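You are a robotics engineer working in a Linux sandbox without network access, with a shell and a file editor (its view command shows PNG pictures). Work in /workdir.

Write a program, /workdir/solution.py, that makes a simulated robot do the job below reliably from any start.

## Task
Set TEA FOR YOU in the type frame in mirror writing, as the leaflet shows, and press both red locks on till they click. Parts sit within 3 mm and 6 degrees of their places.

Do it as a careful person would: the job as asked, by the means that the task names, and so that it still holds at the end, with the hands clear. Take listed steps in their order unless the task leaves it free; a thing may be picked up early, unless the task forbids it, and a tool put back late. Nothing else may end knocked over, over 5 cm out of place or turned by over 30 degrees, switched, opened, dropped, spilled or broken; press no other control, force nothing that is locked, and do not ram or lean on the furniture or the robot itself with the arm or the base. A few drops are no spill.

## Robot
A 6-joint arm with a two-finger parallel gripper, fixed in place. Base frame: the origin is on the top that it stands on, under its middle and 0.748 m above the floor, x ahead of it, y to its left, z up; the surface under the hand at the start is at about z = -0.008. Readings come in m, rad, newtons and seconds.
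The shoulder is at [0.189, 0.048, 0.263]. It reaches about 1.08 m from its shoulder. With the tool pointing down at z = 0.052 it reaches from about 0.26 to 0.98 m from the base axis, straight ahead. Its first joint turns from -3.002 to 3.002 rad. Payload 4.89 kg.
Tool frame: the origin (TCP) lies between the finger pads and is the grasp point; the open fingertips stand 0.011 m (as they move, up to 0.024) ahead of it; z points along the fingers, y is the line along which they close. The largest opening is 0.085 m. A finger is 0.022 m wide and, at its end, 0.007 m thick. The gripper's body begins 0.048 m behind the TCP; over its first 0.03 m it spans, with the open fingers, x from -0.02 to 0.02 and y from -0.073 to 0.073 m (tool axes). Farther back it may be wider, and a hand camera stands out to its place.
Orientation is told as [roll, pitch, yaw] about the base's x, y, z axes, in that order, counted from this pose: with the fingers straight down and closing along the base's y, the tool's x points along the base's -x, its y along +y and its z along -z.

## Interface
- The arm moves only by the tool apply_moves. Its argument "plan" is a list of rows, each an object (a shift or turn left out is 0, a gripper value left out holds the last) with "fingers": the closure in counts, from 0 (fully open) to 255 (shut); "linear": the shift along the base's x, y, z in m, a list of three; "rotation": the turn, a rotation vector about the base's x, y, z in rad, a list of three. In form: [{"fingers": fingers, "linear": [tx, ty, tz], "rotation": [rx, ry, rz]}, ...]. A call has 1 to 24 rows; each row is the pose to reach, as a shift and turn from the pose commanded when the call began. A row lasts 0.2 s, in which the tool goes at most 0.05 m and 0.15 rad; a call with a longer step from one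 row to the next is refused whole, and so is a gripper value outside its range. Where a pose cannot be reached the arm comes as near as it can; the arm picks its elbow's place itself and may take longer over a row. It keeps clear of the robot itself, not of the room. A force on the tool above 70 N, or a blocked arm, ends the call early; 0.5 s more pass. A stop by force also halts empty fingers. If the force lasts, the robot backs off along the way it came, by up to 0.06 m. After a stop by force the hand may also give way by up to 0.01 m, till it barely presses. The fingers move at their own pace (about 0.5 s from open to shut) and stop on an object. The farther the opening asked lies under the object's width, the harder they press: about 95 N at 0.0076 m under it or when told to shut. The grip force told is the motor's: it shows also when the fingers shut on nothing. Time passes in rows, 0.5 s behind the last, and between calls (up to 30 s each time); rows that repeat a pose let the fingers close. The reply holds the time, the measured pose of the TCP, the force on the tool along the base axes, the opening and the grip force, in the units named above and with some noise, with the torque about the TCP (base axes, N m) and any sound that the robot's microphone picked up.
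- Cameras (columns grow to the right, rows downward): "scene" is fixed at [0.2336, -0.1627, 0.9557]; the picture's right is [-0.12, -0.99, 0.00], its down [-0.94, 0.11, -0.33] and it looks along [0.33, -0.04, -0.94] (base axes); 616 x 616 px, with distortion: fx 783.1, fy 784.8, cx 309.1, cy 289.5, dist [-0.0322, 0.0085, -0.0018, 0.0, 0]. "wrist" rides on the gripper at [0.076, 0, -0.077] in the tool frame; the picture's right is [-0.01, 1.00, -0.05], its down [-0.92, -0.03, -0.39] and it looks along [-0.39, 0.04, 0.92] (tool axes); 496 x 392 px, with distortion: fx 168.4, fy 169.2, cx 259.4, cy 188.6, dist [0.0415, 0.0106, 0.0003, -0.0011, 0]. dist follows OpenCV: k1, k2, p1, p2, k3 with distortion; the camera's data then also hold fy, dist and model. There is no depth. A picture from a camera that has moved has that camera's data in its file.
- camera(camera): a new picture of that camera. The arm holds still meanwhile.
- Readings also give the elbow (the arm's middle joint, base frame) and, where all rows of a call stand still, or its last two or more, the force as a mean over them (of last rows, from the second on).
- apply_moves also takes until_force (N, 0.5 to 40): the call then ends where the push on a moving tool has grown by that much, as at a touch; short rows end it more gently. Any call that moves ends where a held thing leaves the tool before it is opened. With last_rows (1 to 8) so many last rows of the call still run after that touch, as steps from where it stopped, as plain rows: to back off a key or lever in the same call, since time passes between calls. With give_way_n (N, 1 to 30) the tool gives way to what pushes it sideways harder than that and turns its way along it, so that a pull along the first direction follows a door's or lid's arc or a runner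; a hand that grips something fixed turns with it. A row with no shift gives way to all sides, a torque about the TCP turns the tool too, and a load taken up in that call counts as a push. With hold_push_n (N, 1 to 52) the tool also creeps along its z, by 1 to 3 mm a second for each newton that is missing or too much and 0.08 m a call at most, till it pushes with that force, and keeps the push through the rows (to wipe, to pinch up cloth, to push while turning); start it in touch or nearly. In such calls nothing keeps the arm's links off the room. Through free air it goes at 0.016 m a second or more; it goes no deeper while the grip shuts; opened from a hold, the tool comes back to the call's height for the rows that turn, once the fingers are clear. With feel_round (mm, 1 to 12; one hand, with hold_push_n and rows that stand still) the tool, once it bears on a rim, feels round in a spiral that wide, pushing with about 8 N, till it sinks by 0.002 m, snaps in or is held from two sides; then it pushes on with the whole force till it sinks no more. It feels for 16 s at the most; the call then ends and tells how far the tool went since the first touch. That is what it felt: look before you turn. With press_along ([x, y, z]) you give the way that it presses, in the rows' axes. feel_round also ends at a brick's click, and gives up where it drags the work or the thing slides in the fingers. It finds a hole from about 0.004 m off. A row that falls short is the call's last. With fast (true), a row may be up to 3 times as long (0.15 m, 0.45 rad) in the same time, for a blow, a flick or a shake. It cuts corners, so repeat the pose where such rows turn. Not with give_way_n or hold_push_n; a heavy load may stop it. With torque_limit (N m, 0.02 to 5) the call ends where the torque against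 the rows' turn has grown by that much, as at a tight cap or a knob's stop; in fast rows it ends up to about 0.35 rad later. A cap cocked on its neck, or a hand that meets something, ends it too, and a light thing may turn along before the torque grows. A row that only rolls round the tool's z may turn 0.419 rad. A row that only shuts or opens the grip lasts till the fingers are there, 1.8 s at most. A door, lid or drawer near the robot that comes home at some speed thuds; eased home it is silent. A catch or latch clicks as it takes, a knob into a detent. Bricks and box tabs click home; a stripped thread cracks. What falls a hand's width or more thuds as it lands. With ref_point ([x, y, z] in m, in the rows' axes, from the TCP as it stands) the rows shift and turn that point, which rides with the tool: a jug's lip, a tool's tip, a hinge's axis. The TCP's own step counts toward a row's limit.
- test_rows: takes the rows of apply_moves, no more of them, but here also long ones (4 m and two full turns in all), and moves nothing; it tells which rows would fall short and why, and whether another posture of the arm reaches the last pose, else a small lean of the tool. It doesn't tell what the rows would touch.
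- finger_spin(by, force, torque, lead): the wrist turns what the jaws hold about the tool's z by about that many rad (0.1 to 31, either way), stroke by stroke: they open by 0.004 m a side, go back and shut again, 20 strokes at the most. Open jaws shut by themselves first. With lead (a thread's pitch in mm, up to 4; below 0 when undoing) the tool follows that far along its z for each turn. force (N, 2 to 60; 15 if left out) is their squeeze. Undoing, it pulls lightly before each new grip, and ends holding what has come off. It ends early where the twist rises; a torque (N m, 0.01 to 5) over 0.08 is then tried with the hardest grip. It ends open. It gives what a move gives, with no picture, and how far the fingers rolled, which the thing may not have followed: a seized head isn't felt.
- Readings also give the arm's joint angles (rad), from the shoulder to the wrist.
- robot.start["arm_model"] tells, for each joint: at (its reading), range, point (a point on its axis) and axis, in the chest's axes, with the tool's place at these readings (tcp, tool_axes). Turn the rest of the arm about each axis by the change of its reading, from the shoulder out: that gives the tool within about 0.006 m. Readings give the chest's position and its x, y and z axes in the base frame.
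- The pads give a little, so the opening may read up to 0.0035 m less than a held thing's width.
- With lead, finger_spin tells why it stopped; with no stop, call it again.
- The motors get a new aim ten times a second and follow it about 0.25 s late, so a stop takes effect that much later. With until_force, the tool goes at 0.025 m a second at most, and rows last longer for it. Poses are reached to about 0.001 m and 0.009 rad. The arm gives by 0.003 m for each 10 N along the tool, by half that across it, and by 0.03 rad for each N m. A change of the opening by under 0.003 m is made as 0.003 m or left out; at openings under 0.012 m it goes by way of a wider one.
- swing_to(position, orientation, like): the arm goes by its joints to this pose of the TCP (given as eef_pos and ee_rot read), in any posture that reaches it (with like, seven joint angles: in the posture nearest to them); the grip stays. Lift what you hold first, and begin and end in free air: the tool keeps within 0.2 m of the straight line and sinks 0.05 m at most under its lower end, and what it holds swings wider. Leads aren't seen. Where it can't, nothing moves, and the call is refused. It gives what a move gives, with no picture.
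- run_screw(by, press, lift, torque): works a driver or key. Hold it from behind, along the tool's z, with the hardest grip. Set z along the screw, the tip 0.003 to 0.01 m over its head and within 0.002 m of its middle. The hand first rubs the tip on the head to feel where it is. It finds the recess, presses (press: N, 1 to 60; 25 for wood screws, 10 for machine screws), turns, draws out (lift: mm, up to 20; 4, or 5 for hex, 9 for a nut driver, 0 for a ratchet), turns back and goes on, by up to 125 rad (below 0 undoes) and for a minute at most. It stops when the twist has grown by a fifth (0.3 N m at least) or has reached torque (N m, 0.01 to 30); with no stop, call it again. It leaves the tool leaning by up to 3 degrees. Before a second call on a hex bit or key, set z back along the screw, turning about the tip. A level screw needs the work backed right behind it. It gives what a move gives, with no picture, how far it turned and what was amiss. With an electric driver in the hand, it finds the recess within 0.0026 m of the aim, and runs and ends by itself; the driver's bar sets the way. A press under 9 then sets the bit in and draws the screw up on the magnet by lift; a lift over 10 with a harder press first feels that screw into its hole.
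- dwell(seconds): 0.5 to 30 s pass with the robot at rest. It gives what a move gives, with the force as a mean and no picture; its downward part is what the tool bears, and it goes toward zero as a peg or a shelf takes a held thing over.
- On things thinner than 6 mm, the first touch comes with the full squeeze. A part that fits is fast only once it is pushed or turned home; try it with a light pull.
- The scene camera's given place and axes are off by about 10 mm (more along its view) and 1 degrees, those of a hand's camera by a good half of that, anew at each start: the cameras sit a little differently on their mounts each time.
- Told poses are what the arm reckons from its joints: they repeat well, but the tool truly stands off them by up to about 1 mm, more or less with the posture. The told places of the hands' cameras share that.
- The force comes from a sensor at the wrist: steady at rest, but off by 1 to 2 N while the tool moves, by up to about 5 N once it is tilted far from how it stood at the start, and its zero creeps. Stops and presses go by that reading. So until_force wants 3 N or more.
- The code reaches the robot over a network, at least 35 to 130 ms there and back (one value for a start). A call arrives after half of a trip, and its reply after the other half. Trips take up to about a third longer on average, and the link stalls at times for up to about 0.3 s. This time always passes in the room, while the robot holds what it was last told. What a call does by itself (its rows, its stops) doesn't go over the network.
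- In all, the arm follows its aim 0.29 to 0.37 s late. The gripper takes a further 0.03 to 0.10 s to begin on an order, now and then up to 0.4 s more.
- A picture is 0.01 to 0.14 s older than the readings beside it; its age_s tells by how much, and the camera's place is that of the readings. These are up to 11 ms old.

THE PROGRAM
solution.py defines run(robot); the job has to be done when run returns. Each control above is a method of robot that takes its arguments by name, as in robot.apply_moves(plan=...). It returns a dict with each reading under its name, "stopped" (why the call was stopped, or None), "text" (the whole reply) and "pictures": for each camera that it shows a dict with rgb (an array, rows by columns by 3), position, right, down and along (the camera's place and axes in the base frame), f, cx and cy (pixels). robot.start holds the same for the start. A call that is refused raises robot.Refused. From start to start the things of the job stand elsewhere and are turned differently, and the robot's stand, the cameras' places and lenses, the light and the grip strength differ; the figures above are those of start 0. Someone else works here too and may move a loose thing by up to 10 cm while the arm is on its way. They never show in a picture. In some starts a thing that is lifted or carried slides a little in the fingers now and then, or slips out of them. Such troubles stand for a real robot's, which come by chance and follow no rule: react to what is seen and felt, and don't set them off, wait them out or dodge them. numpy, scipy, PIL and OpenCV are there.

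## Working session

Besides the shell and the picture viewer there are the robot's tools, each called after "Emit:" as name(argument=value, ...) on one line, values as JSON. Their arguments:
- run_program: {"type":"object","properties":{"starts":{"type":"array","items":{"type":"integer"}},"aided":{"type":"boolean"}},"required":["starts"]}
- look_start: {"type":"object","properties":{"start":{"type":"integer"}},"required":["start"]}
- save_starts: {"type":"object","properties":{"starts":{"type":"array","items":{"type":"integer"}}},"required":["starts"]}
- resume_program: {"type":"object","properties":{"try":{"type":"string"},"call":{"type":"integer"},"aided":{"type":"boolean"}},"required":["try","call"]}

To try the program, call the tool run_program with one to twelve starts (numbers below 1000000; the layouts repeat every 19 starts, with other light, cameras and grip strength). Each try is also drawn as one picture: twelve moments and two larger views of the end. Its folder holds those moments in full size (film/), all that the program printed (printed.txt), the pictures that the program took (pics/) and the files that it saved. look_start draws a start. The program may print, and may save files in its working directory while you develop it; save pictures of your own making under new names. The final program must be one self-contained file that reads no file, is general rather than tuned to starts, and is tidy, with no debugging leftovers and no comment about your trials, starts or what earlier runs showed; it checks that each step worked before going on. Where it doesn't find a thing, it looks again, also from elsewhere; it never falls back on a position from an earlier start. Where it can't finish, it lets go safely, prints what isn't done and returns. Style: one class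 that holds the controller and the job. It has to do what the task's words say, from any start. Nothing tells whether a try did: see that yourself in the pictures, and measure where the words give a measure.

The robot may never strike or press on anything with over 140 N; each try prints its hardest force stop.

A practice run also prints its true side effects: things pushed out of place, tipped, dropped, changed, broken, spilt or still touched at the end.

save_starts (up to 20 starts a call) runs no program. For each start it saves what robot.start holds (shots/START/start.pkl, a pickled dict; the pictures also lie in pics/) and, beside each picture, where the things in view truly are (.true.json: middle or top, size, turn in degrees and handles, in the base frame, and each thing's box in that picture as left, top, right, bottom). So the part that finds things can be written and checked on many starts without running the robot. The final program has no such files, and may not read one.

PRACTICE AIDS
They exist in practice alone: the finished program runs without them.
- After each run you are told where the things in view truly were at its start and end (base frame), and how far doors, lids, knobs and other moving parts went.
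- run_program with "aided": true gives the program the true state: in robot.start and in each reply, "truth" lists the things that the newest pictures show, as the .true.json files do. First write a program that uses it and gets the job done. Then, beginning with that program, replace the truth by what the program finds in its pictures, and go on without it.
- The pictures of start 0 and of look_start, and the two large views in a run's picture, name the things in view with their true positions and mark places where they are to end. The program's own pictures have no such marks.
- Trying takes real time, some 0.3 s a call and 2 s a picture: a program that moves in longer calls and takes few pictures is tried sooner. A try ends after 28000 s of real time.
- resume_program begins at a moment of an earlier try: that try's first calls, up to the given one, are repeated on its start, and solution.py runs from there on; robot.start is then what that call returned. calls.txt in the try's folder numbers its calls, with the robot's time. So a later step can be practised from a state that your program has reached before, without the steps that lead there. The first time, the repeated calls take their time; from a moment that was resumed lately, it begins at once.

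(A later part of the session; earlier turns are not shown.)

```bash
cd /workdir && ls && wc -l src/*.py && cat dev/build.sh && cat src/a_head.py
```

```text
__pycache__
dev
pics
runs
shots
solution.py
src
start0
  298 src/a_head.py
  193 src/b_arm.py
  345 src/c_eye.py
  170 src/d_parts.py
  452 src/e_job.py
 1458 total
cd /workdir; cat src/a_head.py src/b_arm.py src/c_eye.py src/d_parts.py src/e_job.py > dev/core.py; cp dev/core.py solution.py
[ -n "$1" ] && cat dev/$1.py >> solution.py; python3 -m py_compile solution.py
"""Sets TEA FOR YOU in a type frame, in mirror writing, and presses both red locks on.

The wrist camera is calibrated on the frame and then surveys the table. Each part is looked at
from close by, stood up or moved into the open if need be, felt into its channel and checked there.
"""
from collections import Counter
from itertools import islice, permutations, product
from types import SimpleNamespace

import cv2
import numpy as np
from scipy import ndimage
from scipy.spatial.transform import Rotation

MM = 0.001
UP = np.array([0.0, 0.0, 1.0])
FINGERS_DOWN = np.diag([-1.0, 1.0, -1.0])
ON_THE_LEVEL = np.eye(6)[[0, 1, 5]]
FULL_GAP = 0.0852
FINGER_WIDTH = 0.022
TILTS = (0.0, 0.3, -0.3, 0.6, -0.5, 0.87, -0.7)
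BASE_PLATE = ((0.03, -0.045, 0.078), np.eye(3), (0.255, 0.35, 0.036))
CAMERA_POLE_HEADING = -1.35

# Ways through the air: least height, bulge away from the base, share of the tilt taken out.
ROUTES = ((0.08, 0.0, 0.0), (0.13, 0.04, 1.0), (0.22, 0.1, 1.0))
# Close looks: slant from straight above, distance, tilt of the hand, turn from the side asked for.
LOOKS = ((0.75, 0.15, -0.3, 0.0), (0.6, 0.16, 0.0, 0.0), (0.6, 0.16, 0.0, 0.5),
         (0.6, 0.16, 0.0, -0.5), (0.55, 0.23, 0.0, 0.0))
# Surveys: how far behind the board's middle the camera passes.
SURVEYS = ((0.06, -0.16), (0.12, -0.07, -0.27))
# Grips, the surest first: depth under the part's top, shift across the fingers.
HOLDS = ((0.014, 0.0), (0.01, 0.0), (0.01, 0.007), (0.01, -0.007), (0.007, 0.0),
         (0.007, 0.007), (0.007, -0.007), (0.005, 0.0), (0.005, 0.007), (0.005, -0.007))

# The kit in its own units (about a millimetre each); the true unit is measured on the frame.
# Axes: x along a row toward the pegs, y away from the label, z out of the printing face.
FRAME = np.array([178.0, 98.0, 16.0])
CHANNEL = np.array([145.0, 25.0, 8.0])
LABEL = (0.0, -41.7, 50.4, 8.6)
PEG_X = 64.0
SIZES = {"letter": (18.0, 24.0, 22.0), "leaf": (36.3, 24.0, 22.0),
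         "space": (18.0, 24.0, 18.0), "lock": (16.0, 24.0, 20.9)}
RELIEF = 1.05
ROUNDING = 0.5
LETTERS = "AEFLOPRTUY"
PLAIN_REDNESS = {"space": 0.1, "lock": 0.5}
EITHER_WAY = ("O", "leaf", "space", "lock")
HALF_TURNS = ((1, 1, 1), (-1, -1, 1), (1, -1, -1), (-1, 1, -1))

# The leaflet's rows: their y in the frame and their blocks from left to right.
ROWS = ((22.5, ("leaf", "A", "E", "T", "leaf")),
        (-22.5, ("U", "O", "Y", "space", "R", "O", "F")))

# The surroundings, in metres and radians.
BOARD_THICKNESS = 0.0116
LEAFLET_WIDTH, LEAFLET_LENGTH, LEAFLET_LEAN = 0.42, 0.297, 0.47


def turn(vector):
    """The matrix of a rotation vector."""
    return cv2.Rodrigues(np.asarray(vector, float))[0]


def turn_between(first, second):
    """The rotation vector that takes one set of axes to another."""
    return Rotation.from_matrix(second @ first.T).as_rotvec()


def wrap(angle):
    return (angle + np.pi) % (2 * np.pi) - np.pi


def heading(vector):
    return np.arctan2(vector[1], vector[0])


def length(vectors):
    return np.linalg.norm(vectors, axis=-1)


def tool_axes(pose):
    """A pose is (x, y, z, yaw, tilt); a positive tilt about the closing line lifts the camera."""
    return turn(UP * pose[3]) @ turn([0.0, pose[4], 0.0]) @ FINGERS_DOWN


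def shifted(pose, shift):
    return np.r_[pose[:3] + shift, pose[3:]]


def fingertip(gap):
    """How far the fingertips stand ahead of the TCP: the fingers swing on an arc."""
    return 0.0243 - 0.057 + np.sqrt(0.057 ** 2 - (gap / 2 - 0.0055) ** 2)


def box(centre, axes, size, **more):
    return SimpleNamespace(centre=np.array(centre, float), axes=axes, size=np.array(size, float),
                           **more)


def changed(record, **changes):
    return SimpleNamespace(**{**vars(record), **changes})


def in_tool(body, place, axes):
    """A body as it stands in the axes of the tool."""
    return changed(body, centre=(body.centre - place) @ axes, axes=axes.T @ body.axes)


def in_base(body, place, axes):
    return changed(body, centre=place + axes @ body.centre, axes=axes @ body.axes)


def extent(body):
    """A box's extents along the axes that it is told in."""
    return np.abs(body.axes) @ body.size


def box_points(body, spacing=np.inf):
    """Points on the surface of a box; by default its corners."""
    counts = np.maximum(np.ceil(body.size / spacing), 1).astype(int) + 1
    grid = np.stack(np.meshgrid(*[np.linspace(-0.5, 0.5, n) for n in counts]), -1).reshape(-1, 3)
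    return body.centre + (grid[np.abs(grid).max(1) > 0.499] * body.size) @ body.axes.T


def box_distance(body, points):
    """The distance of points from a box, negative inside."""
    beyond = np.abs((points - body.centre) @ body.axes) - body.size / 2
    return length(np.maximum(beyond, 0)) + np.minimum(beyond.max(-1), 0)


def overlap(body, other):
    """Whether two boxes reach more than 3 mm into each other."""
    inner = changed(body, size=body.size - 0.006)
    return box_distance(other, box_points(inner, 0.004)).min() < 0


def box_edges(size, spacing):
    """Samples of a box's edges: point, direction and the normals of the two faces that meet."""
    unit, samples = np.eye(3), []
    for along, one, other in product(range(3), (-1, 1), (-1, 1)):
        first, second = one * unit[along - 1], other * unit[along - 2]
        for share in np.linspace(-0.38, 0.38, max(3, round(size[along] / spacing))):
            point = ((first + second) / 2 + share * unit[along]) * size
            samples.append((point, unit[along], first, second))
    return np.array(samples)


def rectangle_edges(x, y, width, depth, z, spacing):
    """Edge samples, as of a box, of a rectangle that faces up."""
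    samples = box_edges(np.array([width, depth, 0.0]), spacing)
    samples = samples[samples[:, 2:, 2].max(1) > 0.5]
    samples[:, 0] += (x, y, z)
    samples[:, 2:] = UP
    return samples


def plane_grid(centre, axes, size, step):
    """A grid of points in a plane; columns follow the first of the axes, rows the second."""
    across, along = (np.arange(-round(s / 2 / step), round(s / 2 / step) + 1) * step
                     for s in size[:2])
    return centre + across[None, :, None] * axes[:, 0] + along[:, None, None] * axes[:, 1]


def sample(image, pixels):
    """An image's values at an array of pixel positions; zero outside."""
    rows = pixels.reshape(-1, pixels.shape[-2], 2).astype(np.float32)
    values = cv2.remap(image, rows, None, cv2.INTER_LINEAR)
    return values.reshape(pixels.shape[:-1] + image.shape[2:])


def solve(residuals, start, soft=np.inf, rounds=3):
    """Least squares by Gauss-Newton; residuals beyond `soft` count less."""
    x, step = np.array(start, float), 1e-5
    for _ in range(rounds):
        now = residuals(x)
        slopes = np.column_stack([residuals(x + step * one) - now for one in np.eye(len(x))])
        weighted = slopes / (1 + (now / soft) ** 2)[:, None]
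        x -= step * np.linalg.solve(weighted.T @ slopes + 1e-9 * np.eye(len(x)), weighted.T @ now)
    return x


def detail(image, weights):
    """An image less its smooth part, such as a shadow, as that shows where the weights are."""
    smooth = [ndimage.gaussian_filter(a, 7, mode="constant") for a in (image * weights, weights)]
    return np.float32(image - smooth[0] / (smooth[1] + 1e-6))


def edge_directions(rgb):
    """Per pixel a complex number: an edge's strength, up to 1, at twice the angle that it faces."""
    down, across = np.gradient(np.sqrt(rgb), axis=(0, 1))
    doubled = ((across + 1j * down) ** 2).sum(-1)
    return doubled / (np.abs(doubled) + 0.07)


def draw_patterns():
    """The mirrored printing faces: dark = 1, half a unit a pixel."""
    def bar(x0, x1, y0, y1):
        return [(x0, y0), (x1, y0), (x1, y1), (x0, y1)]

    def arc(x, y, rx, ry, first=0, last=360):
        angles = np.radians(np.linspace(first, last, 40))
        return list(zip(x + rx * np.cos(angles), y + ry * np.sin(angles)))

    def both_sides(half):
        return half + [(-x, y) for x, y in reversed(half)]

    def blade(x):
        angles = np.linspace(0, 2 * np.pi, 40)
        bulge = 3.9 * np.sign(np.sin(angles)) * np.abs(np.sin(angles)) ** 1.6
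        return np.c_[6.8 * np.cos(angles), bulge] @ turn(UP * 0.41)[:2, :2] + (x, 0)

    stem, head, foot = bar(3.3, 6.7, -9.5, 9.5), bar(-6, 6.7, 6.1, 9.5), bar(-6, 6.7, -9.5, -6.1)
    waist = bar(-4, 6.7, -1.7, 1.7)
    bowl = arc(-0.7, 3.7, 5.8, 5.8, 90, 270) + [(6.7, -2.1), (6.7, 9.5)]
    eye = arc(-0.7, 3.7, 2.45, 2.45, 90, 270) + [(3.3, 1.25), (3.3, 6.15)]
    inked_and_cut = {
        "A": ([both_sides([(1.4, 9.5), (7.2, -9.5), (4, -9.5), (2.7, -5.6)])],
              [[(0, 2.6), (1.55, -2.1), (-1.55, -2.1)]]),
        "E": ([stem, head, waist, foot], []),
        "F": ([stem, head, waist], []),
        "L": ([stem, foot], []),
        "O": ([arc(0, 0, 7, 9.55)], [arc(0, 0, 3.6, 6.2)]),
        "P": ([stem, bowl], [eye]),
        "R": ([stem, bowl, [(-6.8, -9.5), (-3.1, -9.5), (1.4, -1.5), (-2.3, -1.5)]], [eye]),
        "T": ([bar(-6.9, 6.9, 6.1, 9.5), bar(-1.7, 1.7, -9.5, 9.5)], []),
        "U": ([arc(0, -3.2, 6.8, 6.3, 180, 360) + [(6.8, 9.5), (-6.8, 9.5)]],
              [arc(0, -3.2, 3.4, 3, 180, 360) + [(3.4, 10), (-3.4, 10)]]),
        "Y": ([both_sides([(0, 3), (3.6, 9.5), (7.5, 9.5), (1.7, -0.7), (1.7, -9.5)])], []),
        "leaf": ([blade(-9.5), blade(9.5), arc(0, 0, 2.3, 2.3)], []),
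    }
    patterns = {}
    for name, layers in inked_and_cut.items():
        shape = np.array([69, 33] if name == "leaf" else [33, 43])
        canvas = np.zeros(shape[::-1] * 8, np.float32)
        for value, outlines in zip((1.0, 0.0), layers):
            for outline in outlines:
                corners = np.round(np.array(outline) * 16 + shape * 4 - 0.5).astype(np.int32)
                cv2.fillPoly(canvas, [corners], value)
        small = cv2.resize(canvas, None, fx=1 / 8, fy=1 / 8, interpolation=cv2.INTER_AREA)
        pattern = detail(cv2.GaussianBlur(small, (0, 0), 1.1), np.ones_like(small))
        patterns[name] = pattern - pattern.mean()
    return patterns


def pattern_likeness(ink, pattern):
    """How well a picture of a face matches a pattern, from 0 to 1; a faint match counts less."""
    depth = cv2.matchTemplate(ink, pattern, cv2.TM_CCORR) / (pattern ** 2).sum()
    return (cv2.matchTemplate(ink, pattern, cv2.TM_CCOEFF_NORMED) * np.clip(depth / 0.2, 0, 1)).max()


def socket_likeness(dark):
    """How much a lock's face varies in its middle against the rest, from 0 to 1."""
    marks = detail(dark - np.median(dark, 0), np.ones_like(dark))
    radius = length(plane_grid(0, np.eye(3), np.array(dark.shape[::-1]) - 1, 1)) / 2
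    inner, outer = (np.sqrt(np.mean(marks[zone] ** 2)) for zone in (radius < 3.3, radius > 4.5))
    return min(1.0, inner / (outer + 0.004) / 2.3)


def rated(part, outline):
    """A part with a score made up of its outline's strength, its edges' fit and its print."""
    printed = max(0.0, part.match - 0.6) * (part.kind != "lock")
    return changed(part, score=outline + part.fit + 3 * printed)


def list_slots():
    """The places in the frame in the leaflet's order: the two rows, then the locks."""
    places = []
    for y, names in ROWS:
        left = -CHANNEL[0] / 2 + 0.8
        for name in names:
            kind = name if name in SIZES else "letter"
            places.append((name, kind, left + SIZES[kind][0] / 2, y))
            left += SIZES[kind][0]
    places += [("lock", "lock", PEG_X, y) for y, _ in ROWS]
    return [SimpleNamespace(name=name, kind=kind, x=x, y=y, filled=False, fast=kind != "lock",
                            steps=0, setbacks=0)
            for name, kind, x, y in places]


class Typesetter:
    """The arm's controller, its sight and the job."""

    def __init__(self, robot):
        self.robot = robot
        self.reply = robot.start
        self.aim, self.aim_axes = self.measured()
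        wrist = robot.start["pictures"]["wrist"]
        self.camera_place = (np.array(wrist["position"]) - self.aim) @ self.aim_axes
        self.patterns = draw_patterns()
        self.mount_error, self.unit, self.board_z = np.zeros(6), 0.96 * MM, 0.005
        self.frame = self.board = self.leaflet = None
        self.grey = self.grey_red = 0.0
        self.loose, self.kit = [], Counter()
        self.slots = list_slots()
        self.held, self.last_handled = None, self.aim
        self.clicks = 0
```

```bash
cd /workdir && cat src/b_arm.py src/c_eye.py
```

```text
    # ------------------------------------------------------------------ the arm

    def measured(self):
        """The TCP's place and the tool's axes, as last read."""
        axes = Rotation.from_euler("xyz", self.reply["ee_rot"]).as_matrix() @ FINGERS_DOWN
        return np.array(self.reply["eef_pos"], float), axes

    @staticmethod
    def first_joint(pose):
        """The angle of the first joint at a pose."""
        wrist = pose[:2] - 0.242 * tool_axes(pose)[:2, 2] - (0.06, 0.0)
        return heading(wrist) - np.arcsin(min(1.0, 0.134 / length(wrist)))

    def pose_at(self, place, yaw, tilt=0.0):
        """A pose with its yaw counted so that the last joint stays within its range."""
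        middle = self.first_joint(np.r_[place, yaw, tilt])
        return np.r_[place, middle + wrap(yaw - middle), tilt]

    def pose(self):
        """The commanded pose."""
        yaw = heading(self.aim_axes[:, 1]) - np.pi / 2
        return self.pose_at(self.aim, yaw, np.arcsin(self.aim_axes[2, 0]))

    def row(self, pose):
        """A pose as a row of a plan; a turn of more than half a circle keeps its direction."""
        rotation = turn_between(self.aim_axes, tool_axes(pose))
        if abs(pose[3] - self.pose()[3] - rotation[2]) > np.pi:
            rotation *= 1 - 2 * np.pi / length(rotation)
        return {"linear": (pose[:3] - self.aim).tolist(), "rotation": rotation.tolist()}

    def send(self, rows, gap=None, **options):
        """Runs rows and listens for clicks; tells whether they all ran."""
        if gap is not None:
            counts = int(np.clip(round(255 * (1 - gap / FULL_GAP)), 0, 255))
            rows = [dict(row, fingers=counts) for row in rows]
        self.reply = self.robot.apply_moves(plan=rows, **options)
        self.clicks += any(word in str(self.reply.get("heard")) for word in ("snap", "click"))
        return not self.reply["stopped"] and "out of reach" not in self.reply["text"]

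    @staticmethod
    def steps_along(way, step):
        """Cuts a way through several poses into steps short enough for rows."""
        poses = []
        for first, last in zip(way, way[1:]):
            change = last - first
            count = int(np.ceil(max(length(change[:3]) / step, length(change[3:]) / 0.135)))
            poses += [first + change * (n + 1) / count for n in range(count)]
        return poses or [way[-1]]

    def move(self, way, gap=None, step=0.04, **options):
        """Goes through the poses of a way; tells whether it got to the end."""
        poses = self.steps_along([self.pose(), *way], step)
        for first in range(0, len(poses), 24):
            batch = poses[first:first + 24]
            arrived = self.send([self.row(pose) for pose in batch], gap, **options)
            place, axes = self.measured()
            if arrived:
                # The commanded pose is not told: a share of each miss keeps its tally true.
                goal, goal_axes = batch[-1][:3], tool_axes(batch[-1])
                share = 0.2 if length(place - goal) < 2 * MM else 0.8
                self.aim = goal + share * (place - goal)
                self.aim_axes = turn(share * turn_between(goal_axes, axes)) @ goal_axes
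            else:
                self.aim, self.aim_axes = place, axes
                return False
        return True

    def shift(self, by, **options):
        return self.move([shifted(self.pose(), by)], **options)

    def set_gap(self, gap):
        """Opens or shuts the fingers; gives the opening that they reach."""
        self.send([{}] * 2, gap)
        return self.reply["finger_gap"]

    def push(self, force, **options):
        """Pushes along the fingers with a force, feeling round if asked to."""
        self.send([{}] * 6, hold_push_n=force, **options)
        self.aim, self.aim_axes = self.measured()

    def hand(self, gap):
        """The hand as boxes in the tool's axes, the finger pads first."""
        inner, tip = gap / 2, fingertip(gap)
        fingers = [(0.011, inner, inner + 0.0075, tip - 0.038, tip),
                   (0.008, inner, inner + 0.012, tip - 0.038, tip - 0.013),
                   (0.018, inner, inner + 0.032, tip - 0.06, tip - 0.038),
                   (0.02, 0.008, 0.073, -0.09, tip - 0.056)]
        boxes = [((0, side * (y0 + y1) / 2, (z0 + z1) / 2), (2 * x, y1 - y0, z1 - z0))
                 for (x, y0, y1, z0, z1), side in product(fingers, (-1, 1))]
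        boxes += [((0, 0, -0.075), (0.04, 0.08, 0.054)),
                  ((0, 0, -0.15), (0.08, 0.086, 0.1)),
                  ((-0.043, 0, -0.106), (0.026, 0.04, 0.042)),
                  (self.camera_place + (0.003, 0, -0.021), (0.042, 0.04, 0.04))]
        return [box(centre, np.eye(3), size) for centre, size in boxes]

    def wrist_joints(self, pose):
        """Points along the wrist and the end of the forearm, which are 0.1 m thick."""
        along, angle = tool_axes(pose)[:, 2], self.first_joint(pose)
        side = np.array([-np.sin(angle), np.cos(angle), 0.0])
        outward = np.cross(along, side) / length(np.cross(along, side))
        third = pose[:3] - 0.242 * along
        second = third - 0.1 * outward
        first = second - 0.127 * side
        return np.array([third - 0.015 * along, (third + second) / 2, second - 0.015 * outward,
                         (second + first) / 2, first - 0.015 * side,
                         first + 0.05 * UP - 0.06 * np.cross(side, UP)])

    def clearance(self, poses, gap, things=()):
        """How near the hand and wrist come to the table, the leaflet, the walls or the things."""
        hand = np.vstack([box_points(body, 0.005 if n < 4 else 0.012)
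                          for n, body in enumerate(self.hand(gap))])
        points = np.vstack([pose[:3] + hand @ tool_axes(pose).T for pose in poses])
        joints = np.vstack([self.wrist_joints(pose) for pose in poses])
        spare = np.r_[np.tile(np.where(hand[:, 2] < -0.03, 0.004, 0.0), len(poses)),
                      np.full(len(joints), 0.055)]
        points = np.vstack([points, joints])
        gaps = [points[:, 2] - self.surface_under(points) - spare + 0.002]
        if self.leaflet:
            local = (points - self.board.centre) @ self.board.axes
            gaps += [box_distance(self.leaflet, points) - spare - 0.006,
                     self.board.size[1] / 2 + 0.22 - local[:, 1] - spare,
                     self.board.size[0] / 2 + 0.25 - np.abs(local[:, 0]) - spare]
        low = points[:, 2] - spare < self.board_z + 0.06
        if low.any():
            gaps += [box_distance(thing, points[low]) - spare[low] for thing in things]
        return min(values.min() for values in gaps)

    def surface_under(self, points):
        """The height of the board, or beside it of the table."""
        if self.board is None:
            return np.full(points.shape[:-1], self.board_z)
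        local = np.abs((points - self.board.centre) @ self.board.axes)[..., :2]
        beside = (local > self.board.size[:2] / 2 + 0.003).any(-1)
        return self.board_z - BOARD_THICKNESS * beside

    def in_reach(self, way):
        """Asks the robot whether the arm can follow a way without meeting itself."""
        poses = self.steps_along([self.pose(), *way], 0.03)
        picked = np.linspace(len(poses) - 1, 0, min(24, len(poses))).round().astype(int)[::-1]
        try:
            answer = self.robot.test_rows(plan=[self.row(poses[n]) for n in picked])
        except self.robot.Refused:
            return False
        return "would fall short" not in answer["text"]

    def route(self, goal, after=(), styles=ROUTES):
        """A way to a pose, round the base and over everything; None if there is none.

        `after` are poses that the arm has to reach from there.
        """
        start = self.pose()
        if length(goal[:2] - start[:2]) < 0.012 and length(goal[3:] - start[3:]) < 0.3:
            return [goal] if self.in_reach([goal, *after]) else None
        ends = np.array([np.r_[length(pose[:2]), heading(pose), pose[2:]] for pose in (start, goal)])
        higher_end = min(ends[:, 2].max(), self.board_z + 0.13)
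        for height, bulge, upright in styles:
            way = []
            for share in np.linspace(0, 1, 7):
                radius, angle, z, yaw, tilt = ends[0] + share * (ends[1] - ends[0])
                midway = min(1.0, 3 * share, 3 * (1 - share))
                radius += midway * min(bulge, max(0.0, 0.55 - radius))
                way.append(np.array([radius * np.cos(angle), radius * np.sin(angle),
                                     max(z, higher_end, self.board_z + height), yaw,
                                     tilt * (1 - upright * midway)]))
            way = self.clear_of_leaflet(way)
            if way and self.in_reach([*way, goal, *after]):
                return [*way, goal]
        return None

    def clear_of_leaflet(self, way):
        """Draws the middle of a way toward the front until the hand passes the leaflet."""
        if self.leaflet is None:
            return way
        needed = min(0.0, self.clearance([way[0], way[-1]], 0.06) - MM)
        for distance in (0.0, 0.04, 0.08, 0.12):
            drawn = [way[0], *(shifted(pose, -distance * self.board.axes[:, 1]) for pose in way),
                     way[-1]] if distance else way
            if self.clearance(self.steps_along(drawn, 0.05)[::2], 0.06) > needed:
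                return drawn
        return None

    def travel(self, goal, gap=None):
        """Goes to a pose in free air, by a higher way where a lower one falls short."""
        if self.clearance([goal], gap or self.reply["finger_gap"], self.obstacles()) <= 0:
            return False
        for lowest in range(len(ROUTES)):
            way = self.route(goal, styles=ROUTES[lowest:])
            if way and self.move(way, gap):
                return True
            if not way or self.reply["stopped"]:
                break
        return False

    # ------------------------------------------------------------------ pictures

    @staticmethod
    def view_of(picture, on_hand=True):
        """A picture with its camera. Warmth is red against green and blue, whatever the light."""
        rgb = cv2.GaussianBlur(np.asarray(picture["rgb"], np.float32), (0, 0), 0.55)
        tone = np.log(rgb + 6)
        told = np.column_stack([picture["right"], picture["down"], picture["along"]])
        free = np.zeros(rgb.shape[:2], np.float32)
        free[3:-3, 3:-3] = 1
        return SimpleNamespace(
            rgb=rgb, warmth=tone @ np.float32([1, -0.5, -0.5]), free=free,
            redness=tone[..., 0] - tone[..., 1],
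            dark=-np.log(rgb @ np.float32([0.6, 0.4, 0]) + 6), on_hand=on_hand,
            place=np.array(picture["position"], float), axes=Rotation.from_matrix(told).as_matrix(),
            focus=np.array([picture["f"], picture.get("fy", picture["f"])]),
            middle=np.array([picture["cx"], picture["cy"]]), lens=picture.get("dist", [0.0] * 5))

    def eye(self, view):
        """Where a view was taken from, with the mount's error taken out."""
        return view.place + view.axes @ self.mount_error[:3] * view.on_hand

    def project(self, view, points):
        axes = view.axes @ turn(self.mount_error[3:] * view.on_hand)
        local = (points - self.eye(view)) @ axes
        x, y = (local[..., n] / np.maximum(local[..., 2], 0.004) for n in (0, 1))
        k1, k2, p1, p2, k3 = view.lens
        square = np.minimum(x * x + y * y, 3.0)
        bend = 1 + square * (k1 + square * (k2 + square * k3))
        bend = bend + np.clip(2 * (p1 * y + p2 * x), -0.1, 0.1)
        pixels = np.stack([x * bend + p2 * square, y * bend + p1 * square], -1)
        return pixels * view.focus + view.middle

    def outside(self, view, bodies, margin=2):
        """The mask of the pixels that none of the boxes covers."""
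        covered = np.zeros(view.free.shape, np.uint8)
        for body in bodies:
            pixels = np.round(self.project(view, box_points(body))).astype(np.int32)
            cv2.fillConvexPoly(covered, cv2.convexHull(pixels), 1)
        return np.float32(1 - cv2.dilate(covered, np.ones((2 * margin + 1,) * 2, np.uint8)))

    def hiding(self, views, bodies):
        """The views with some boxes masked out."""
        return [changed(view, free=view.free * self.outside(view, bodies)) for view in views]

    def look(self):
        """A new view from the wrist, with the robot and what it holds masked out."""
        self.send([{}])
        view = self.view_of(self.robot.camera(camera="wrist")["pictures"]["wrist"])
        in_sight = self.hand(self.reply["finger_gap"])[:-3]
        if self.held:
            in_sight.append(changed(self.held, size=self.held.size + 0.004))
        bodies = [in_base(body, *self.measured()) for body in in_sight]
        return self.hiding([view], [*bodies, box(*BASE_PLATE)])[0]

    def look_from(self, eye, yaw, tilt=0.0):
        """A list with the view from a camera position; empty if the hand cannot get there."""
        pose = self.pose_at(eye - tool_axes([0, 0, 0, yaw, tilt]) @ self.camera_place, yaw, tilt)
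        return [self.look()] if self.travel(pose, None if self.held else FULL_GAP) else []

    def look_at(self, point, yaw, slant, distance, tilt):
        """As look_from, for a point seen along a heading, at a slant from straight above."""
        eye = point - distance * turn(UP * yaw) @ [np.sin(slant), 0.0, -np.cos(slant)]
        hidden = box_distance(box(*BASE_PLATE), np.linspace(eye, point, 30)).min() < 0.01
        return [] if hidden else self.look_from(eye, yaw, tilt)

    def look_round(self, point, yaw, sides=(0, 1, 2, 3)):
        """Close views of a point along a heading and quarter turns from it, as far as can be had."""
        views = []
        for side in sorted(yaw + np.pi / 2 * np.array(sides),
                           key=lambda side: wrap(side - heading(point))):
            tries = (self.look_at(point, side + aside, *look) for *look, aside in LOOKS)
            views += next(filter(None, tries), [])
        return views

    def sharpness(self, view, points, normal=UP):
        """Pixels per square millimetre with which a view shows a surface at these points."""
        rays = self.eye(view) - points
        return (view.focus[0] * MM) ** 2 * np.maximum(rays @ normal, 0) / length(rays) ** 3

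    def spread(self, view, grid):
        """A view's pixels and weights over a large level grid, worked out at every fourth point."""
        rows, columns = grid.shape[:2]
        steps = grid[0, 1] - grid[0, 0], grid[1, 0] - grid[0, 0]
        across, down = (4 * np.arange(-1, n // 4 + 2) + 1.5 for n in (columns, rows))
        coarse = grid[0, 0] + across[None, :, None] * steps[0] + down[:, None, None] * steps[1]
        values = np.float32(np.dstack([self.project(view, coarse), self.sharpness(view, coarse)]))
        values = cv2.resize(values, None, fx=4, fy=4)[4:rows + 4, 4:columns + 4]
        return values[..., :2], values[..., 2] * sample(view.free, values[..., :2])
< truncated lines 283-289 >
...ght * sample(getattr(view, layer), pixels), weights + weight
        return total / (weights + 1e-9), weights > 1e-3

    def edges_seen(self, view, body, edges, outline_only=False):
        """A body's edge samples that face a view, with their pixels and outward normals there."""
        rays = (self.eye(view) - body.centre) @ body.axes - edges[:, 0]
        facing = np.einsum("nkj,nj->nk", edges[:, 2:], rays / length(rays)[:, None])
        sliver = (facing.min(1) > 0) & (facing.min(1) < 0.12)
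        edges = edges[(facing.max(1) > 0) & ((facing.min(1) <= 0) if outline_only else ~sliver)]
        local = edges[:, :1] + 0.1 * MM * np.stack(
            [0 * edges[:, 1], edges[:, 1], edges[:, 2] + edges[:, 3]], 1)
        pixels, along, out = self.project(view, body.centre + local @ body.axes.T).swapaxes(0, 1)
        normals = (along - pixels)[:, ::-1] * (1, -1) / (length(along - pixels)[:, None] + 1e-12)
        normals *= np.where(((out - pixels) * normals).sum(1) < 0, -1, 1)[:, None]
        free = sample(view.free, pixels) > 0.99
        return edges[free], pixels[free], normals[free]

    def match_edges(self, view, body, edges, reach, by_warmth=False):
        """Looks across each edge for the strongest step within `reach` pixels.

        By warmth only the outline is sought, as a step from the body down to the teal board.
        Gives the body's points, the pixels found for them and the normals.
        """
        edges, pixels, normals = self.edges_seen(view, body, edges, by_warmth)
        if not len(edges):
            return edges[:, 0], pixels, normals
        offsets = np.arange(-reach - 0.5, reach + 0.51, 0.125)
        lines = pixels[:, None] + offsets[:, None] * normals[:, None]
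        profile = sample(view.warmth if by_warmth else view.rgb, lines)
        steps = profile[:, :-8] - profile[:, 8:]
        steps = ndimage.gaussian_filter1d(steps, 8 if by_warmth else 2, axis=1, mode="nearest")
        steps = steps if by_warmth else length(steps) / (profile.mean((1, 2))[:, None] + 10)
        peaks = steps * (steps >= ndimage.maximum_filter1d(steps, 5, axis=1))
        peaks[:, [0, -1]] = 0
        peaks *= (1 - 0.6 * (offsets[4:-4] / reach) ** 2) * sample(view.free, lines)[:, 4:-4]
        found = peaks.max(1) > 0.03
        pixels = pixels + offsets[4:-4][peaks.argmax(1), None] * normals
        return edges[found, 0], pixels[found], normals[found]

    def edge_misses(self, views, matches, body, scale=1.0):
        """How many pixels a body's edges lie beside those found."""
        return np.concatenate([
            ((self.project(view, body.centre + scale * points @ body.axes.T) - pixels)
             * normals).sum(1) for view, (points, pixels, normals) in zip(views, matches)])

    def fit_edges(self, views, body, edges, reaches, by_warmth=False, freedom=ON_THE_LEVEL):
        """Moves a body until its edges lie on those in the views.

        Each row of `freedom` is a shift and turn that it may make. The body returned tells as
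        `fit` the share of its edges that were found.
        """
        def moved(x):
            return changed(body, centre=body.centre + x @ freedom[:, :3],
                           axes=turn(x @ freedom[:, 3:]) @ body.axes)

        def misses(x):
            return np.r_[self.edge_misses(views, matches, moved(x)),
                         x @ freedom * np.repeat([30, 1], 3)]

        for reach in reaches:
            matches = [self.match_edges(view, body, edges, reach, by_warmth) for view in views]
            body = moved(solve(misses, np.zeros(len(freedom)), soft=reach / 3))
        seen = sum(len(self.edges_seen(view, body, edges, by_warmth)[0]) for view in views)
        close = np.clip(2 - np.abs(self.edge_misses(views, matches, body)) / 0.55, 0, 1)
        return changed(body, fit=close.sum() / max(seen, len(edges) / 8))

    # ------------------------------------------------------------------ frame, board, leaflet

    def frame_edges(self):
        top = FRAME[2] / 2
        edges = np.concatenate([box_edges(FRAME, 5), rectangle_edges(*LABEL, top, 1.5),
                                *(rectangle_edges(0, y, *CHANNEL[:2], top, 4) for y, _ in ROWS)])
        edges[:, 0] *= self.unit
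        return edges[edges[:, 1, 2] == 0]

    def search_frame(self, views, around, span, yaws):
        """The best match for a grey rectangle with a yellow label on teal, and how good it is."""
        step, middle = 2 * MM, np.r_[around[:2], self.board_z + FRAME[2] * self.unit]
        grid = plane_grid(middle, np.eye(3), (span + 0.24,) * 2, step)
        warmth, seen = self.level_map(views, grid)
        if not seen.any():
            return None, 0.0
        teal = np.percentile(warmth[seen], 8)
        warmth = np.float32(np.clip(np.where(seen, warmth - teal, 0.15), 0, 1.1))
        patch, best = plane_grid(np.zeros(3), np.eye(3), (0.24, 0.24), step), (None, 0.0)
        for yaw in yaws:
            local = (patch @ turn(UP * yaw))[..., :2] / self.unit
            beyond = (np.abs(local) - FRAME[:2] / 2).max(-1)
            label = (np.abs(local - LABEL[:2]) < np.array(LABEL[2:]) / 2).all(-1)
            window = np.float32(beyond < 16)
            model = np.float32(beyond < 0) + label
            for slot in self.slots:
                beside = np.abs(local - (slot.x, slot.y)) - np.array(SIZES[slot.kind][:2]) / 2
                model += slot.filled and (beside < 0).all(-1)
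            model = (model - model[window > 0].mean()) * window
            sums = [cv2.matchTemplate(image, kernel, cv2.TM_CCORR) for image, kernel in
                    ((warmth, model), (warmth, window), (warmth ** 2, window))]
            spread = np.maximum(sums[2] - sums[1] ** 2 / window.sum(), 0.005 * window.sum())
            _, score, _, (x, y) = cv2.minMaxLoc(sums[0] / np.sqrt(spread * (model ** 2).sum()))
            if score > best[1]:
                centre = grid[y + len(patch) // 2, x + len(patch) // 2]
                best = box(centre - UP * FRAME[2] / 2 * self.unit, turn(UP * yaw),
                           FRAME * self.unit), score
        return best

    def guess_board(self):
        """Where most teal lies within the arm's reach, by the fixed camera."""
        view = self.view_of(self.robot.start["pictures"]["scene"], on_hand=False)
        view.free *= view.rgb[..., 2] < 150
        grid = plane_grid(UP * self.board_z, np.eye(3), (2.0, 2.0), 0.01)
        warmth, seen = self.level_map([view], grid)
        teal = seen & (warmth < np.median(view.warmth) - 0.3)
        votes = ndimage.gaussian_filter(np.float32(teal), 12) * (np.abs(length(grid) - 0.56) < 0.1)
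        return grid[np.unravel_index(votes.argmax(), votes.shape)]

    def find_frame(self):
        """Looks for the frame, first where the board seems to be; gives the views that show it."""
        height, first_guess = self.board_z + 0.32, (self.mount_error, self.unit, self.board_z)
        self.shift(UP * max(0.0, height - self.aim[2]))
        sweep = [turn(UP * angle) @ [0.56, 0.0, 0.0] for angle in (-1.2, -0.6, 0.0, 0.6, 1.2, 1.8)]
        for spot in [self.guess_board(), *sweep] * 2:
            self.mount_error, self.unit, self.board_z = first_guess
            if self.travel(self.pose_at(np.r_[spot[:2], height], heading(spot)), FULL_GAP):
                view = self.look()
                self.frame, score = self.search_frame([view], spot, 0.5,
                                                      np.radians(range(0, 360, 6)))
                views = self.calibrate(view) if score > 0.68 else []
                if views:
                    return views
            self.shift(UP * max(0.0, height - self.aim[2]))
        raise RuntimeError("the type frame was not found")

    def calibrate(self, overview):
        """Finds the camera mount's error and the frame's place, height and size from all sides.

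        Gives the views used, or none if they do not agree.
        """
        yaw, views, centres = heading(self.frame.axes[:, 0]), [], []
        outward = yaw + np.pi * (self.frame.axes[:, 0] @ self.frame.centre < 0)
        taken = [overview]
        for side, slant, distance, tilt in (
                (outward, 0.25, 0.19, 0.0), (outward, 0.75, 0.21, -0.45), (outward, -0.1, 0.2, 0.4),
                (yaw + 1.57, 0.2, 0.175, 0.0), (yaw + 1.57, 0.6, 0.2, -0.3),
                (2 * yaw + np.pi - outward + 0.4 * np.cos(outward - yaw + np.pi), 0.25, 0.18, 0.0),
                (yaw - 1.57, 0.1, 0.19, 0.0)):
            taken += self.look_at(self.frame.centre, side, slant, distance, tilt)
        yaws = yaw + np.radians([-4, 0, 4, 176, 180, 184])
        found = [self.search_frame([view], self.frame.centre, 0.07, yaws) for view in taken]
        for view, (frame, score) in zip(taken, found):
            if score > 0.6:
                views.append(view)
                centres.append(self.project(view, frame.centre + UP * frame.size[2] / 2))
        if len(views) < 4:
            return []
        yaw = heading(sum(frame.axes[:, 0] * score for frame, score in found if score > 0.6))
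        self.frame = changed(self.frame, axes=turn(UP * yaw))
        self.adjust(lambda: np.ravel(
            [self.project(view, self.frame.centre + UP * self.frame.size[2] / 4) - centre
             for view, centre in zip(views, centres)]) / 4)
        self.adjust_to_edges(views, (9, 6, 4, 2.5, 2, 1.5, 1.5))
        agreed = self.fit_edges(views, self.frame, self.frame_edges(), [1.5]).fit > 0.6
        return views if agreed else []

    def adjust(self, misses, soft=np.inf):
        """Varies the mount's error and the frame's pose and size to make `misses()` least."""
        frame, unit = self.frame, self.unit

        def residuals(x):
            self.mount_error, self.unit = x[:6], unit * (1 + x[10])
            self.frame = box(frame.centre + x[6:9], turn(UP * x[9]) @ frame.axes, FRAME * self.unit)
            self.board_z = self.frame.centre[2] - self.frame.size[2] / 2
            return np.r_[misses(), x[:3] * 50, x[3:6] * 25, x[9:]]

        residuals(solve(residuals, np.r_[self.mount_error, np.zeros(5)], soft, rounds=4))

    def adjust_to_edges(self, views, reaches):
        for reach in reaches:
            unit, edges = self.unit, self.frame_edges()
            matches = [self.match_edges(view, self.frame, edges, reach, reach > 3) for view in views]
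            self.adjust(lambda: self.edge_misses(views, matches, self.frame, self.unit / unit),
                        reach / 4)

    def fit_frame(self, views, guess):
        """The frame as the views show it near a guess; its fit counts the short edges apart."""
        views, edges = self.hiding(views, self.set_parts(guess)), self.frame_edges()
        rough = self.fit_edges(views, guess, edges, (12, 6, 4), by_warmth=True)
        fits = [self.fit_edges(views, changed(start, centre=start.centre + by * start.axes[:, 0]),
                               edges, (2.5, 1.5, 1.5))
                for start, by in product((guess, rough), (0.0, -0.002, 0.002))]
        best = max(fits, key=lambda frame: frame.fit)
        short = self.fit_edges(views, best, edges[edges[:, 1, 1] != 0], [1.5], freedom=np.eye(6)[5:])
        return changed(best, fit=min(best.fit, short.fit))

    def follow_frame(self, views):
        """Finds the frame again in views from above, also if it has been moved."""
        found, _ = self.search_frame(views, self.frame.centre, 0.26, np.radians(range(0, 360, 5)))
        fits = [self.fit_frame(views, guess) for guess in (self.frame, found) if found]
        self.frame = max([changed(self.frame, fit=0.4), *fits], key=lambda frame: frame.fit)

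    def measure_board(self, views):
        """The teal rectangle round the frame."""
        middle = np.r_[self.frame.centre[:2], self.board_z]
        grid = plane_grid(middle, self.frame.axes, (1.0, 0.6), 2 * MM)
        warmth, seen = self.level_map(views, grid)
        beside = box_distance(self.frame, grid)
        teal = np.median(warmth[(beside > 0.01) & (beside < 0.06)])
        self.grey = np.median(warmth[beside < MM])
        self.grey_red = np.median(self.level_map(views, grid, "redness")[0][beside < MM])
        mask = ndimage.binary_opening(seen & (warmth < (teal + self.grey) / 2), iterations=3)
        labels, _ = ndimage.label(mask)
        mask = labels == np.bincount(labels[mask & (beside < 0.06)]).argmax()
        corners = cv2.boxPoints(cv2.minAreaRect(np.float32(grid[mask][:, :2])))
        sides = np.roll(corners, 1, 0) - corners
        axes = turn(UP * heading(max(sides, key=lambda side: side @ self.frame.axes[:2, 0])))
        self.board = box(np.r_[corners.mean(0), self.board_z], axes,
                         np.r_[np.ptp(corners @ axes[:2, :2], axis=0) + 2 * MM, 0.0])

    def measure_leaflet(self, views):
        """Finds the leaning sheet behind the board by its side edges: paper against wood."""
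        up_sheet = np.array([0.0, np.sin(LEAFLET_LEAN), np.cos(LEAFLET_LEAN)])
        axes = self.board.axes @ np.column_stack([[1, 0, 0], up_sheet, np.cross([1, 0, 0], up_sheet)])
        back = self.board.centre + self.board.axes[:, 1] * (self.board.size[1] / 2 + 0.02)
        feet = plane_grid(back - UP * BOARD_THICKNESS, self.board.axes, (0.4, 0.04), 0.004)
        feet, contrast = feet.reshape(-1, 1, 3), 0
        for view, side in product(views, (-1, 1)):
            rim = (feet + side * LEAFLET_WIDTH / 2 * axes[:, 0]
                   + np.linspace(0.005, 0.15, 12)[:, None] * axes[:, 1])
            paper, wood = (self.project(view, rim + side * d * axes[:, 0]) for d in (-0.004, 0.004))
            off_grey = [np.abs(sample(view.warmth, pixels) - self.grey) for pixels in (wood, paper)]
            contrast += (np.clip(off_grey[0] - off_grey[1], -0.15, 0.15)
                         * sample(view.free, paper) * sample(view.free, wood)).sum(1)
        self.leaflet = box(feet[contrast.argmax(), 0] + LEAFLET_LENGTH / 2 * axes[:, 1]
                           - 0.015 * axes[:, 2], axes, (LEAFLET_WIDTH, LEAFLET_LENGTH, 0.03))

    def survey(self, lines):
        """Views along lines beside the board's middle, from one end to the other and back."""
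        along = self.board.axes[:, 0] * np.sign(self.board.axes[:, 0] @ self.board.centre)
        stations = np.linspace(-0.47, 0.35, 3 + len(lines)) * self.board.size[0]
        stations, views = stations * (0.5 + len(lines) / 4), []
        for n, line in enumerate(lines):
            for station in stations[::(-1) ** n]:
                eye = self.board.centre + station * along + line * self.board.axes[:, 1] + UP * 0.21
                for share, yaw in ((0.0, 0.0), (0.2, 1.5), (0.2, -1.5), (0.4, 1.5), (0.4, -1.5)):
                    nearer = eye + share * (self.board.centre + UP * 0.35 - eye)
                    seen = self.look_from(nearer, heading(along) + yaw)
                    if seen:
                        views += seen
                        break
        return views
```

```bash
cd /workdir && cat src/d_parts.py
```

```text
    # ------------------------------------------------------------------ the parts

    def line_maps(self, views, grid, angles):
        """For each angle, how well the views agree on a short edge that faces that way."""
        total = weights = np.zeros(grid.shape[:2], np.float32)
        for view in views:
            pixels, weight = self.spread(view, grid)
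            total = total + weight ** 2 * edge_directions(sample(view.rgb, pixels))
            weights = weights + weight ** 2
        edges, offsets = total / (weights + 1e-4), plane_grid(0, np.eye(3), (16, 16), 1)
        maps = []
        for angle in angles:
            local = offsets @ turn(UP * angle)
            kernel = np.exp(-local[..., 0] ** 2) * (np.abs(local[..., 1]) < 7)
            maps.append(cv2.filter2D(np.float32((edges * np.exp(-2j * angle)).real), -1,
                                     kernel / kernel.sum()))
        return maps

    def outlines(self, views, centre, span):
        """Guesses of parts that rest on a level, on any face, by the outlines of their tops."""
        angles, guesses, planes = np.radians(np.arange(0, 180, 7.5)), [], {}
        for (kind, size), side in product(SIZES.items(), ([0, 0, 0], [0, 1, 0], [1, 0, 0])):
            size, resting = np.array(size) * self.unit, turn(np.pi / 2 * np.array(side))
            width, depth, height = np.round(np.abs(resting) @ size, 4)
            if height not in planes:
                grid = plane_grid(centre + UP * height, self.board.axes, span, MM)
                redness = cv2.blur(self.level_map(views, grid, "redness")[0], (9, 9))
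                planes[height] = grid, self.line_maps(views, grid, angles), redness - self.grey_red
            grid, lines, redness = planes[height]
            sides = np.array([[np.roll(lines[n], np.round(sign * apart / 2 / MM * np.array(
                [np.sin(angles[n]), np.cos(angles[n])])).astype(int), (0, 1))
                for (n, apart), sign in product(((k, width), (k - 12, depth)), (-1, 1))]
                for k in range(len(angles))])
            scores = (sides.mean(1) + sides.min(1)) / 2
            best = scores.max(0) * (redness > 0.02) * ((redness > 0.6) == (kind == "lock"))
            twins = (0, 12) if 0 < abs(width - depth) < 0.0035 else (0,)
            for y, x in np.argwhere((best > 0.22) & (best == ndimage.maximum_filter(best, 11))):
                for n in scores[:, y, x].argmax() - np.array(twins):
                    guesses.append(box(grid[y, x] - UP * height / 2,
                                       self.board.axes @ turn(UP * angles[n]) @ resting, size,
                                       kind=kind, name=None, fit=scores[n, y, x]))
        return guesses

    def best_views(self, views, point, normal=UP, count=6):
        """The views that show a surface at a point most sharply, each with its sharpness."""
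        rated = [(view, self.sharpness(view, point, normal)) for view in views
                 if sample(view.free, self.project(view, point[None]))[0] > 0.5]
        rated.sort(key=lambda pair: -pair[1])
        return [(view, value) for view, value in rated[:count] if value > max(0.05, rated[0][1] / 6)]

    def fit_part(self, views, part, reaches=(2, 1.5), freedom=ON_THE_LEVEL):
        views = [view for view, _ in self.best_views(views, part.centre)]
        if not views:
            return changed(part, fit=0.0)
        edges = box_edges(part.size - ROUNDING * self.unit, 0.003)
        return self.fit_edges(views, part, edges, reaches, freedom=freedom)

    def match_face(self, views, part, names, play=2):
        """How well each pattern matches the face of a part along its z; middling if unseen."""
        printed, step = part.kind != "lock", self.unit / 2
        centre = part.centre + part.axes[:, 2] * (part.size[2] / 2 + printed * RELIEF * self.unit)
        window = (np.pad(np.ones_like(self.patterns[names[0]]), 2 * play) if printed
                  else np.ones((37, 21)))
        grid = plane_grid(centre, part.axes, (np.array(window.shape[::-1]) - 1) * step, step)
        scores, weights = [[0.55] * len(names)], [0.002]
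        for view, sharpness in self.best_views(views, centre, part.axes[:, 2], 4):
            pixels = self.project(view, grid)
            dark, free = sample(view.dark, pixels), sample(view.free, pixels)
            if np.average(free, weights=window) > (0.85 if printed else 0.99):
                ink = detail(dark, free * window) * free
                scores.append([pattern_likeness(ink, self.patterns[name]) if printed
                               else socket_likeness(dark) for name in names])
                weights.append(sharpness ** 2)
        return dict(zip(names, np.average(scores, 0, weights)))

    def read(self, views, part):
        """Names a part by its pattern and sets its axes the right way round."""
        if part.kind == "space":
            ways = [part.axes * signs @ turn([0, angle, 0])
                    for signs, angle in product(HALF_TURNS, (0.0, np.pi / 2))]
            return changed(part, axes=max(ways, key=lambda axes: axes[2, 2]), name="space", match=0)
        names = LETTERS if part.kind == "letter" else [part.kind]
        score, name, signs = max(
            (score, name, signs) for signs in HALF_TURNS for name, score in
            self.match_face(views, changed(part, axes=part.axes * signs), names).items())
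        if part.kind == "lock":
            return changed(part, axes=part.axes * signs * (1, -1, -1), name=name, match=score)
        return changed(part, axes=part.axes * signs, name=name if score > 0.7 else None, match=score)

    def find_parts(self, views, centre, span):
        """The parts that rest flat on the board or the table within a span."""
        candidates, parts = [], []
        under_leaflet = box(self.leaflet.centre, self.board.axes, (LEAFLET_WIDTH, 0.16, 1.0))
        for level in (self.board_z, self.board_z - BOARD_THICKNESS):
            for guess in self.outlines(views, np.r_[centre[:2], level], span):
                if (self.surface_under(guess.centre) == level
                        and box_distance(self.frame, guess.centre) > 0.004
                        and box_distance(under_leaflet, guess.centre) > 0):
                    part = self.read(views, self.fit_part(views, guess))
                    candidates.append(rated(part, guess.fit))
        for part in sorted(candidates, key=lambda part: -part.score):
            if part.score > 1.15 and not any(overlap(part, other) for other in parts):
                parts.append(part)
        return parts

    def likely_centres(self, views, around, span, kind):
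        """Free points near a spot that every view shows in a part's colour and among edges."""
        points = plane_grid(np.r_[around[:2], 0.0], np.eye(3), (span, span), 0.002).reshape(-1, 3)
        points[:, 2] = self.surface_under(points)
        points = points + UP * np.arange(0.008, 0.044, 0.002)[:, None, None]
        votes = seen = np.zeros(points.shape[:2])
        for view in views:
            redness = cv2.blur(view.redness, (5, 5)) - self.grey_red
            coloured = np.float32((redness > 0.04) & ((redness > 0.55) == (kind == "lock")))
            edges = cv2.GaussianBlur(np.abs(edge_directions(view.rgb)) ** 2, (0, 0), 10)
            pixels = self.project(view, points)
            free = sample(view.free, pixels)
            votes = votes + free * np.log(sample(cv2.blur(coloured, (13, 13)) ** 4 * edges, pixels) + 1e-3)
            seen = seen + free
        points, votes = points[seen > 1.5], votes[seen > 1.5] / seen[seen > 1.5]
        points = points[np.argsort(-votes)[:30000]]
        for thing in self.obstacles():
            points = points[box_distance(thing, points) > (-0.001 if thing is self.frame else 0.007)]
        return points[:2500]

    def edge_agreement(self, views, maps, edges, centres, axes):
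        """For many poses of a box at once: how well its edges lie along those in the views."""
        points = centres[:, None] + edges[:, 0] @ axes.swapaxes(1, 2)
        ahead = points + MM * edges[:, 1] @ axes.swapaxes(1, 2)
        total, count = 0.0, 12.0
        for view, directions in zip(views, maps):
            eyes = np.einsum("nj,njk->nk", self.eye(view) - centres, axes)
            facing = np.maximum(*[eyes @ edges[:, n].T - (edges[:, 0] * edges[:, n]).sum(1)
                                  for n in (2, 3)])
            pixels = self.project(view, points)
            weights = (facing > 0) * sample(view.free, pixels)
            along = (self.project(view, ahead) - pixels) @ [1, 1j] + 1e-9
            found = sample(directions, pixels) @ [1, 1j]
            total = total - (weights * (found * along.conj() / along).real).sum(1)
            count = count + weights.sum(1)
        return total / count

    def find_tumbled(self, views, around, span, kind):
        """A part that may lie at any angle near a spot, by a random search; None if there is none."""
        size, dice = np.array(SIZES[kind]) * self.unit, np.random.default_rng(0)
        centres = self.likely_centres(views, around, span, kind)
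        if not len(centres):
            return None
        directions = [edge_directions(view.rgb) for view in views]
        centres = dice.choice(centres, 24000)
        turns = Rotation.from_quat(dice.normal(size=(len(centres), 4)))
        for blur in (2.5, 2.0, 1.5, 1.0, 0.7):
            maps = [cv2.GaussianBlur(np.float32(np.dstack([d.real, d.imag])), (0, 0), blur)
                    for d in directions]
            scores = self.edge_agreement(views, maps, box_edges(size, 1), centres, turns.as_matrix())
            best = np.repeat(np.argsort(-scores)[:150], 50)
            centres = centres[best] + dice.normal(0, 0.6 * MM * blur, (len(best), 3))
            turns = Rotation.from_rotvec(dice.normal(0, 0.05 * blur, (len(best), 3))) * turns[best]
        fits, alike = [], [other for other in SIZES if (other == "lock") == (kind == "lock")]
        for other, order in product(alike, permutations(range(3))):
            axes = turns[:50].mean().as_matrix()[:, order]
            guess = box(centres[:50].mean(0), axes * np.linalg.det(axes),
                        np.array(SIZES[other]) * self.unit, kind=other)
            part = self.fit_part(views, guess, (3, 2, 1.5, 1.5), np.eye(6))
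            agreement = self.edge_agreement(views, maps, box_edges(part.size, 0.003),
                                            part.centre[None], part.axes[None])[0]
            if agreement > 0.44 and part.fit > 0.6:
                fits.append(rated(self.read(views, part), agreement))
        return max(fits, key=lambda part: part.score, default=None)
```

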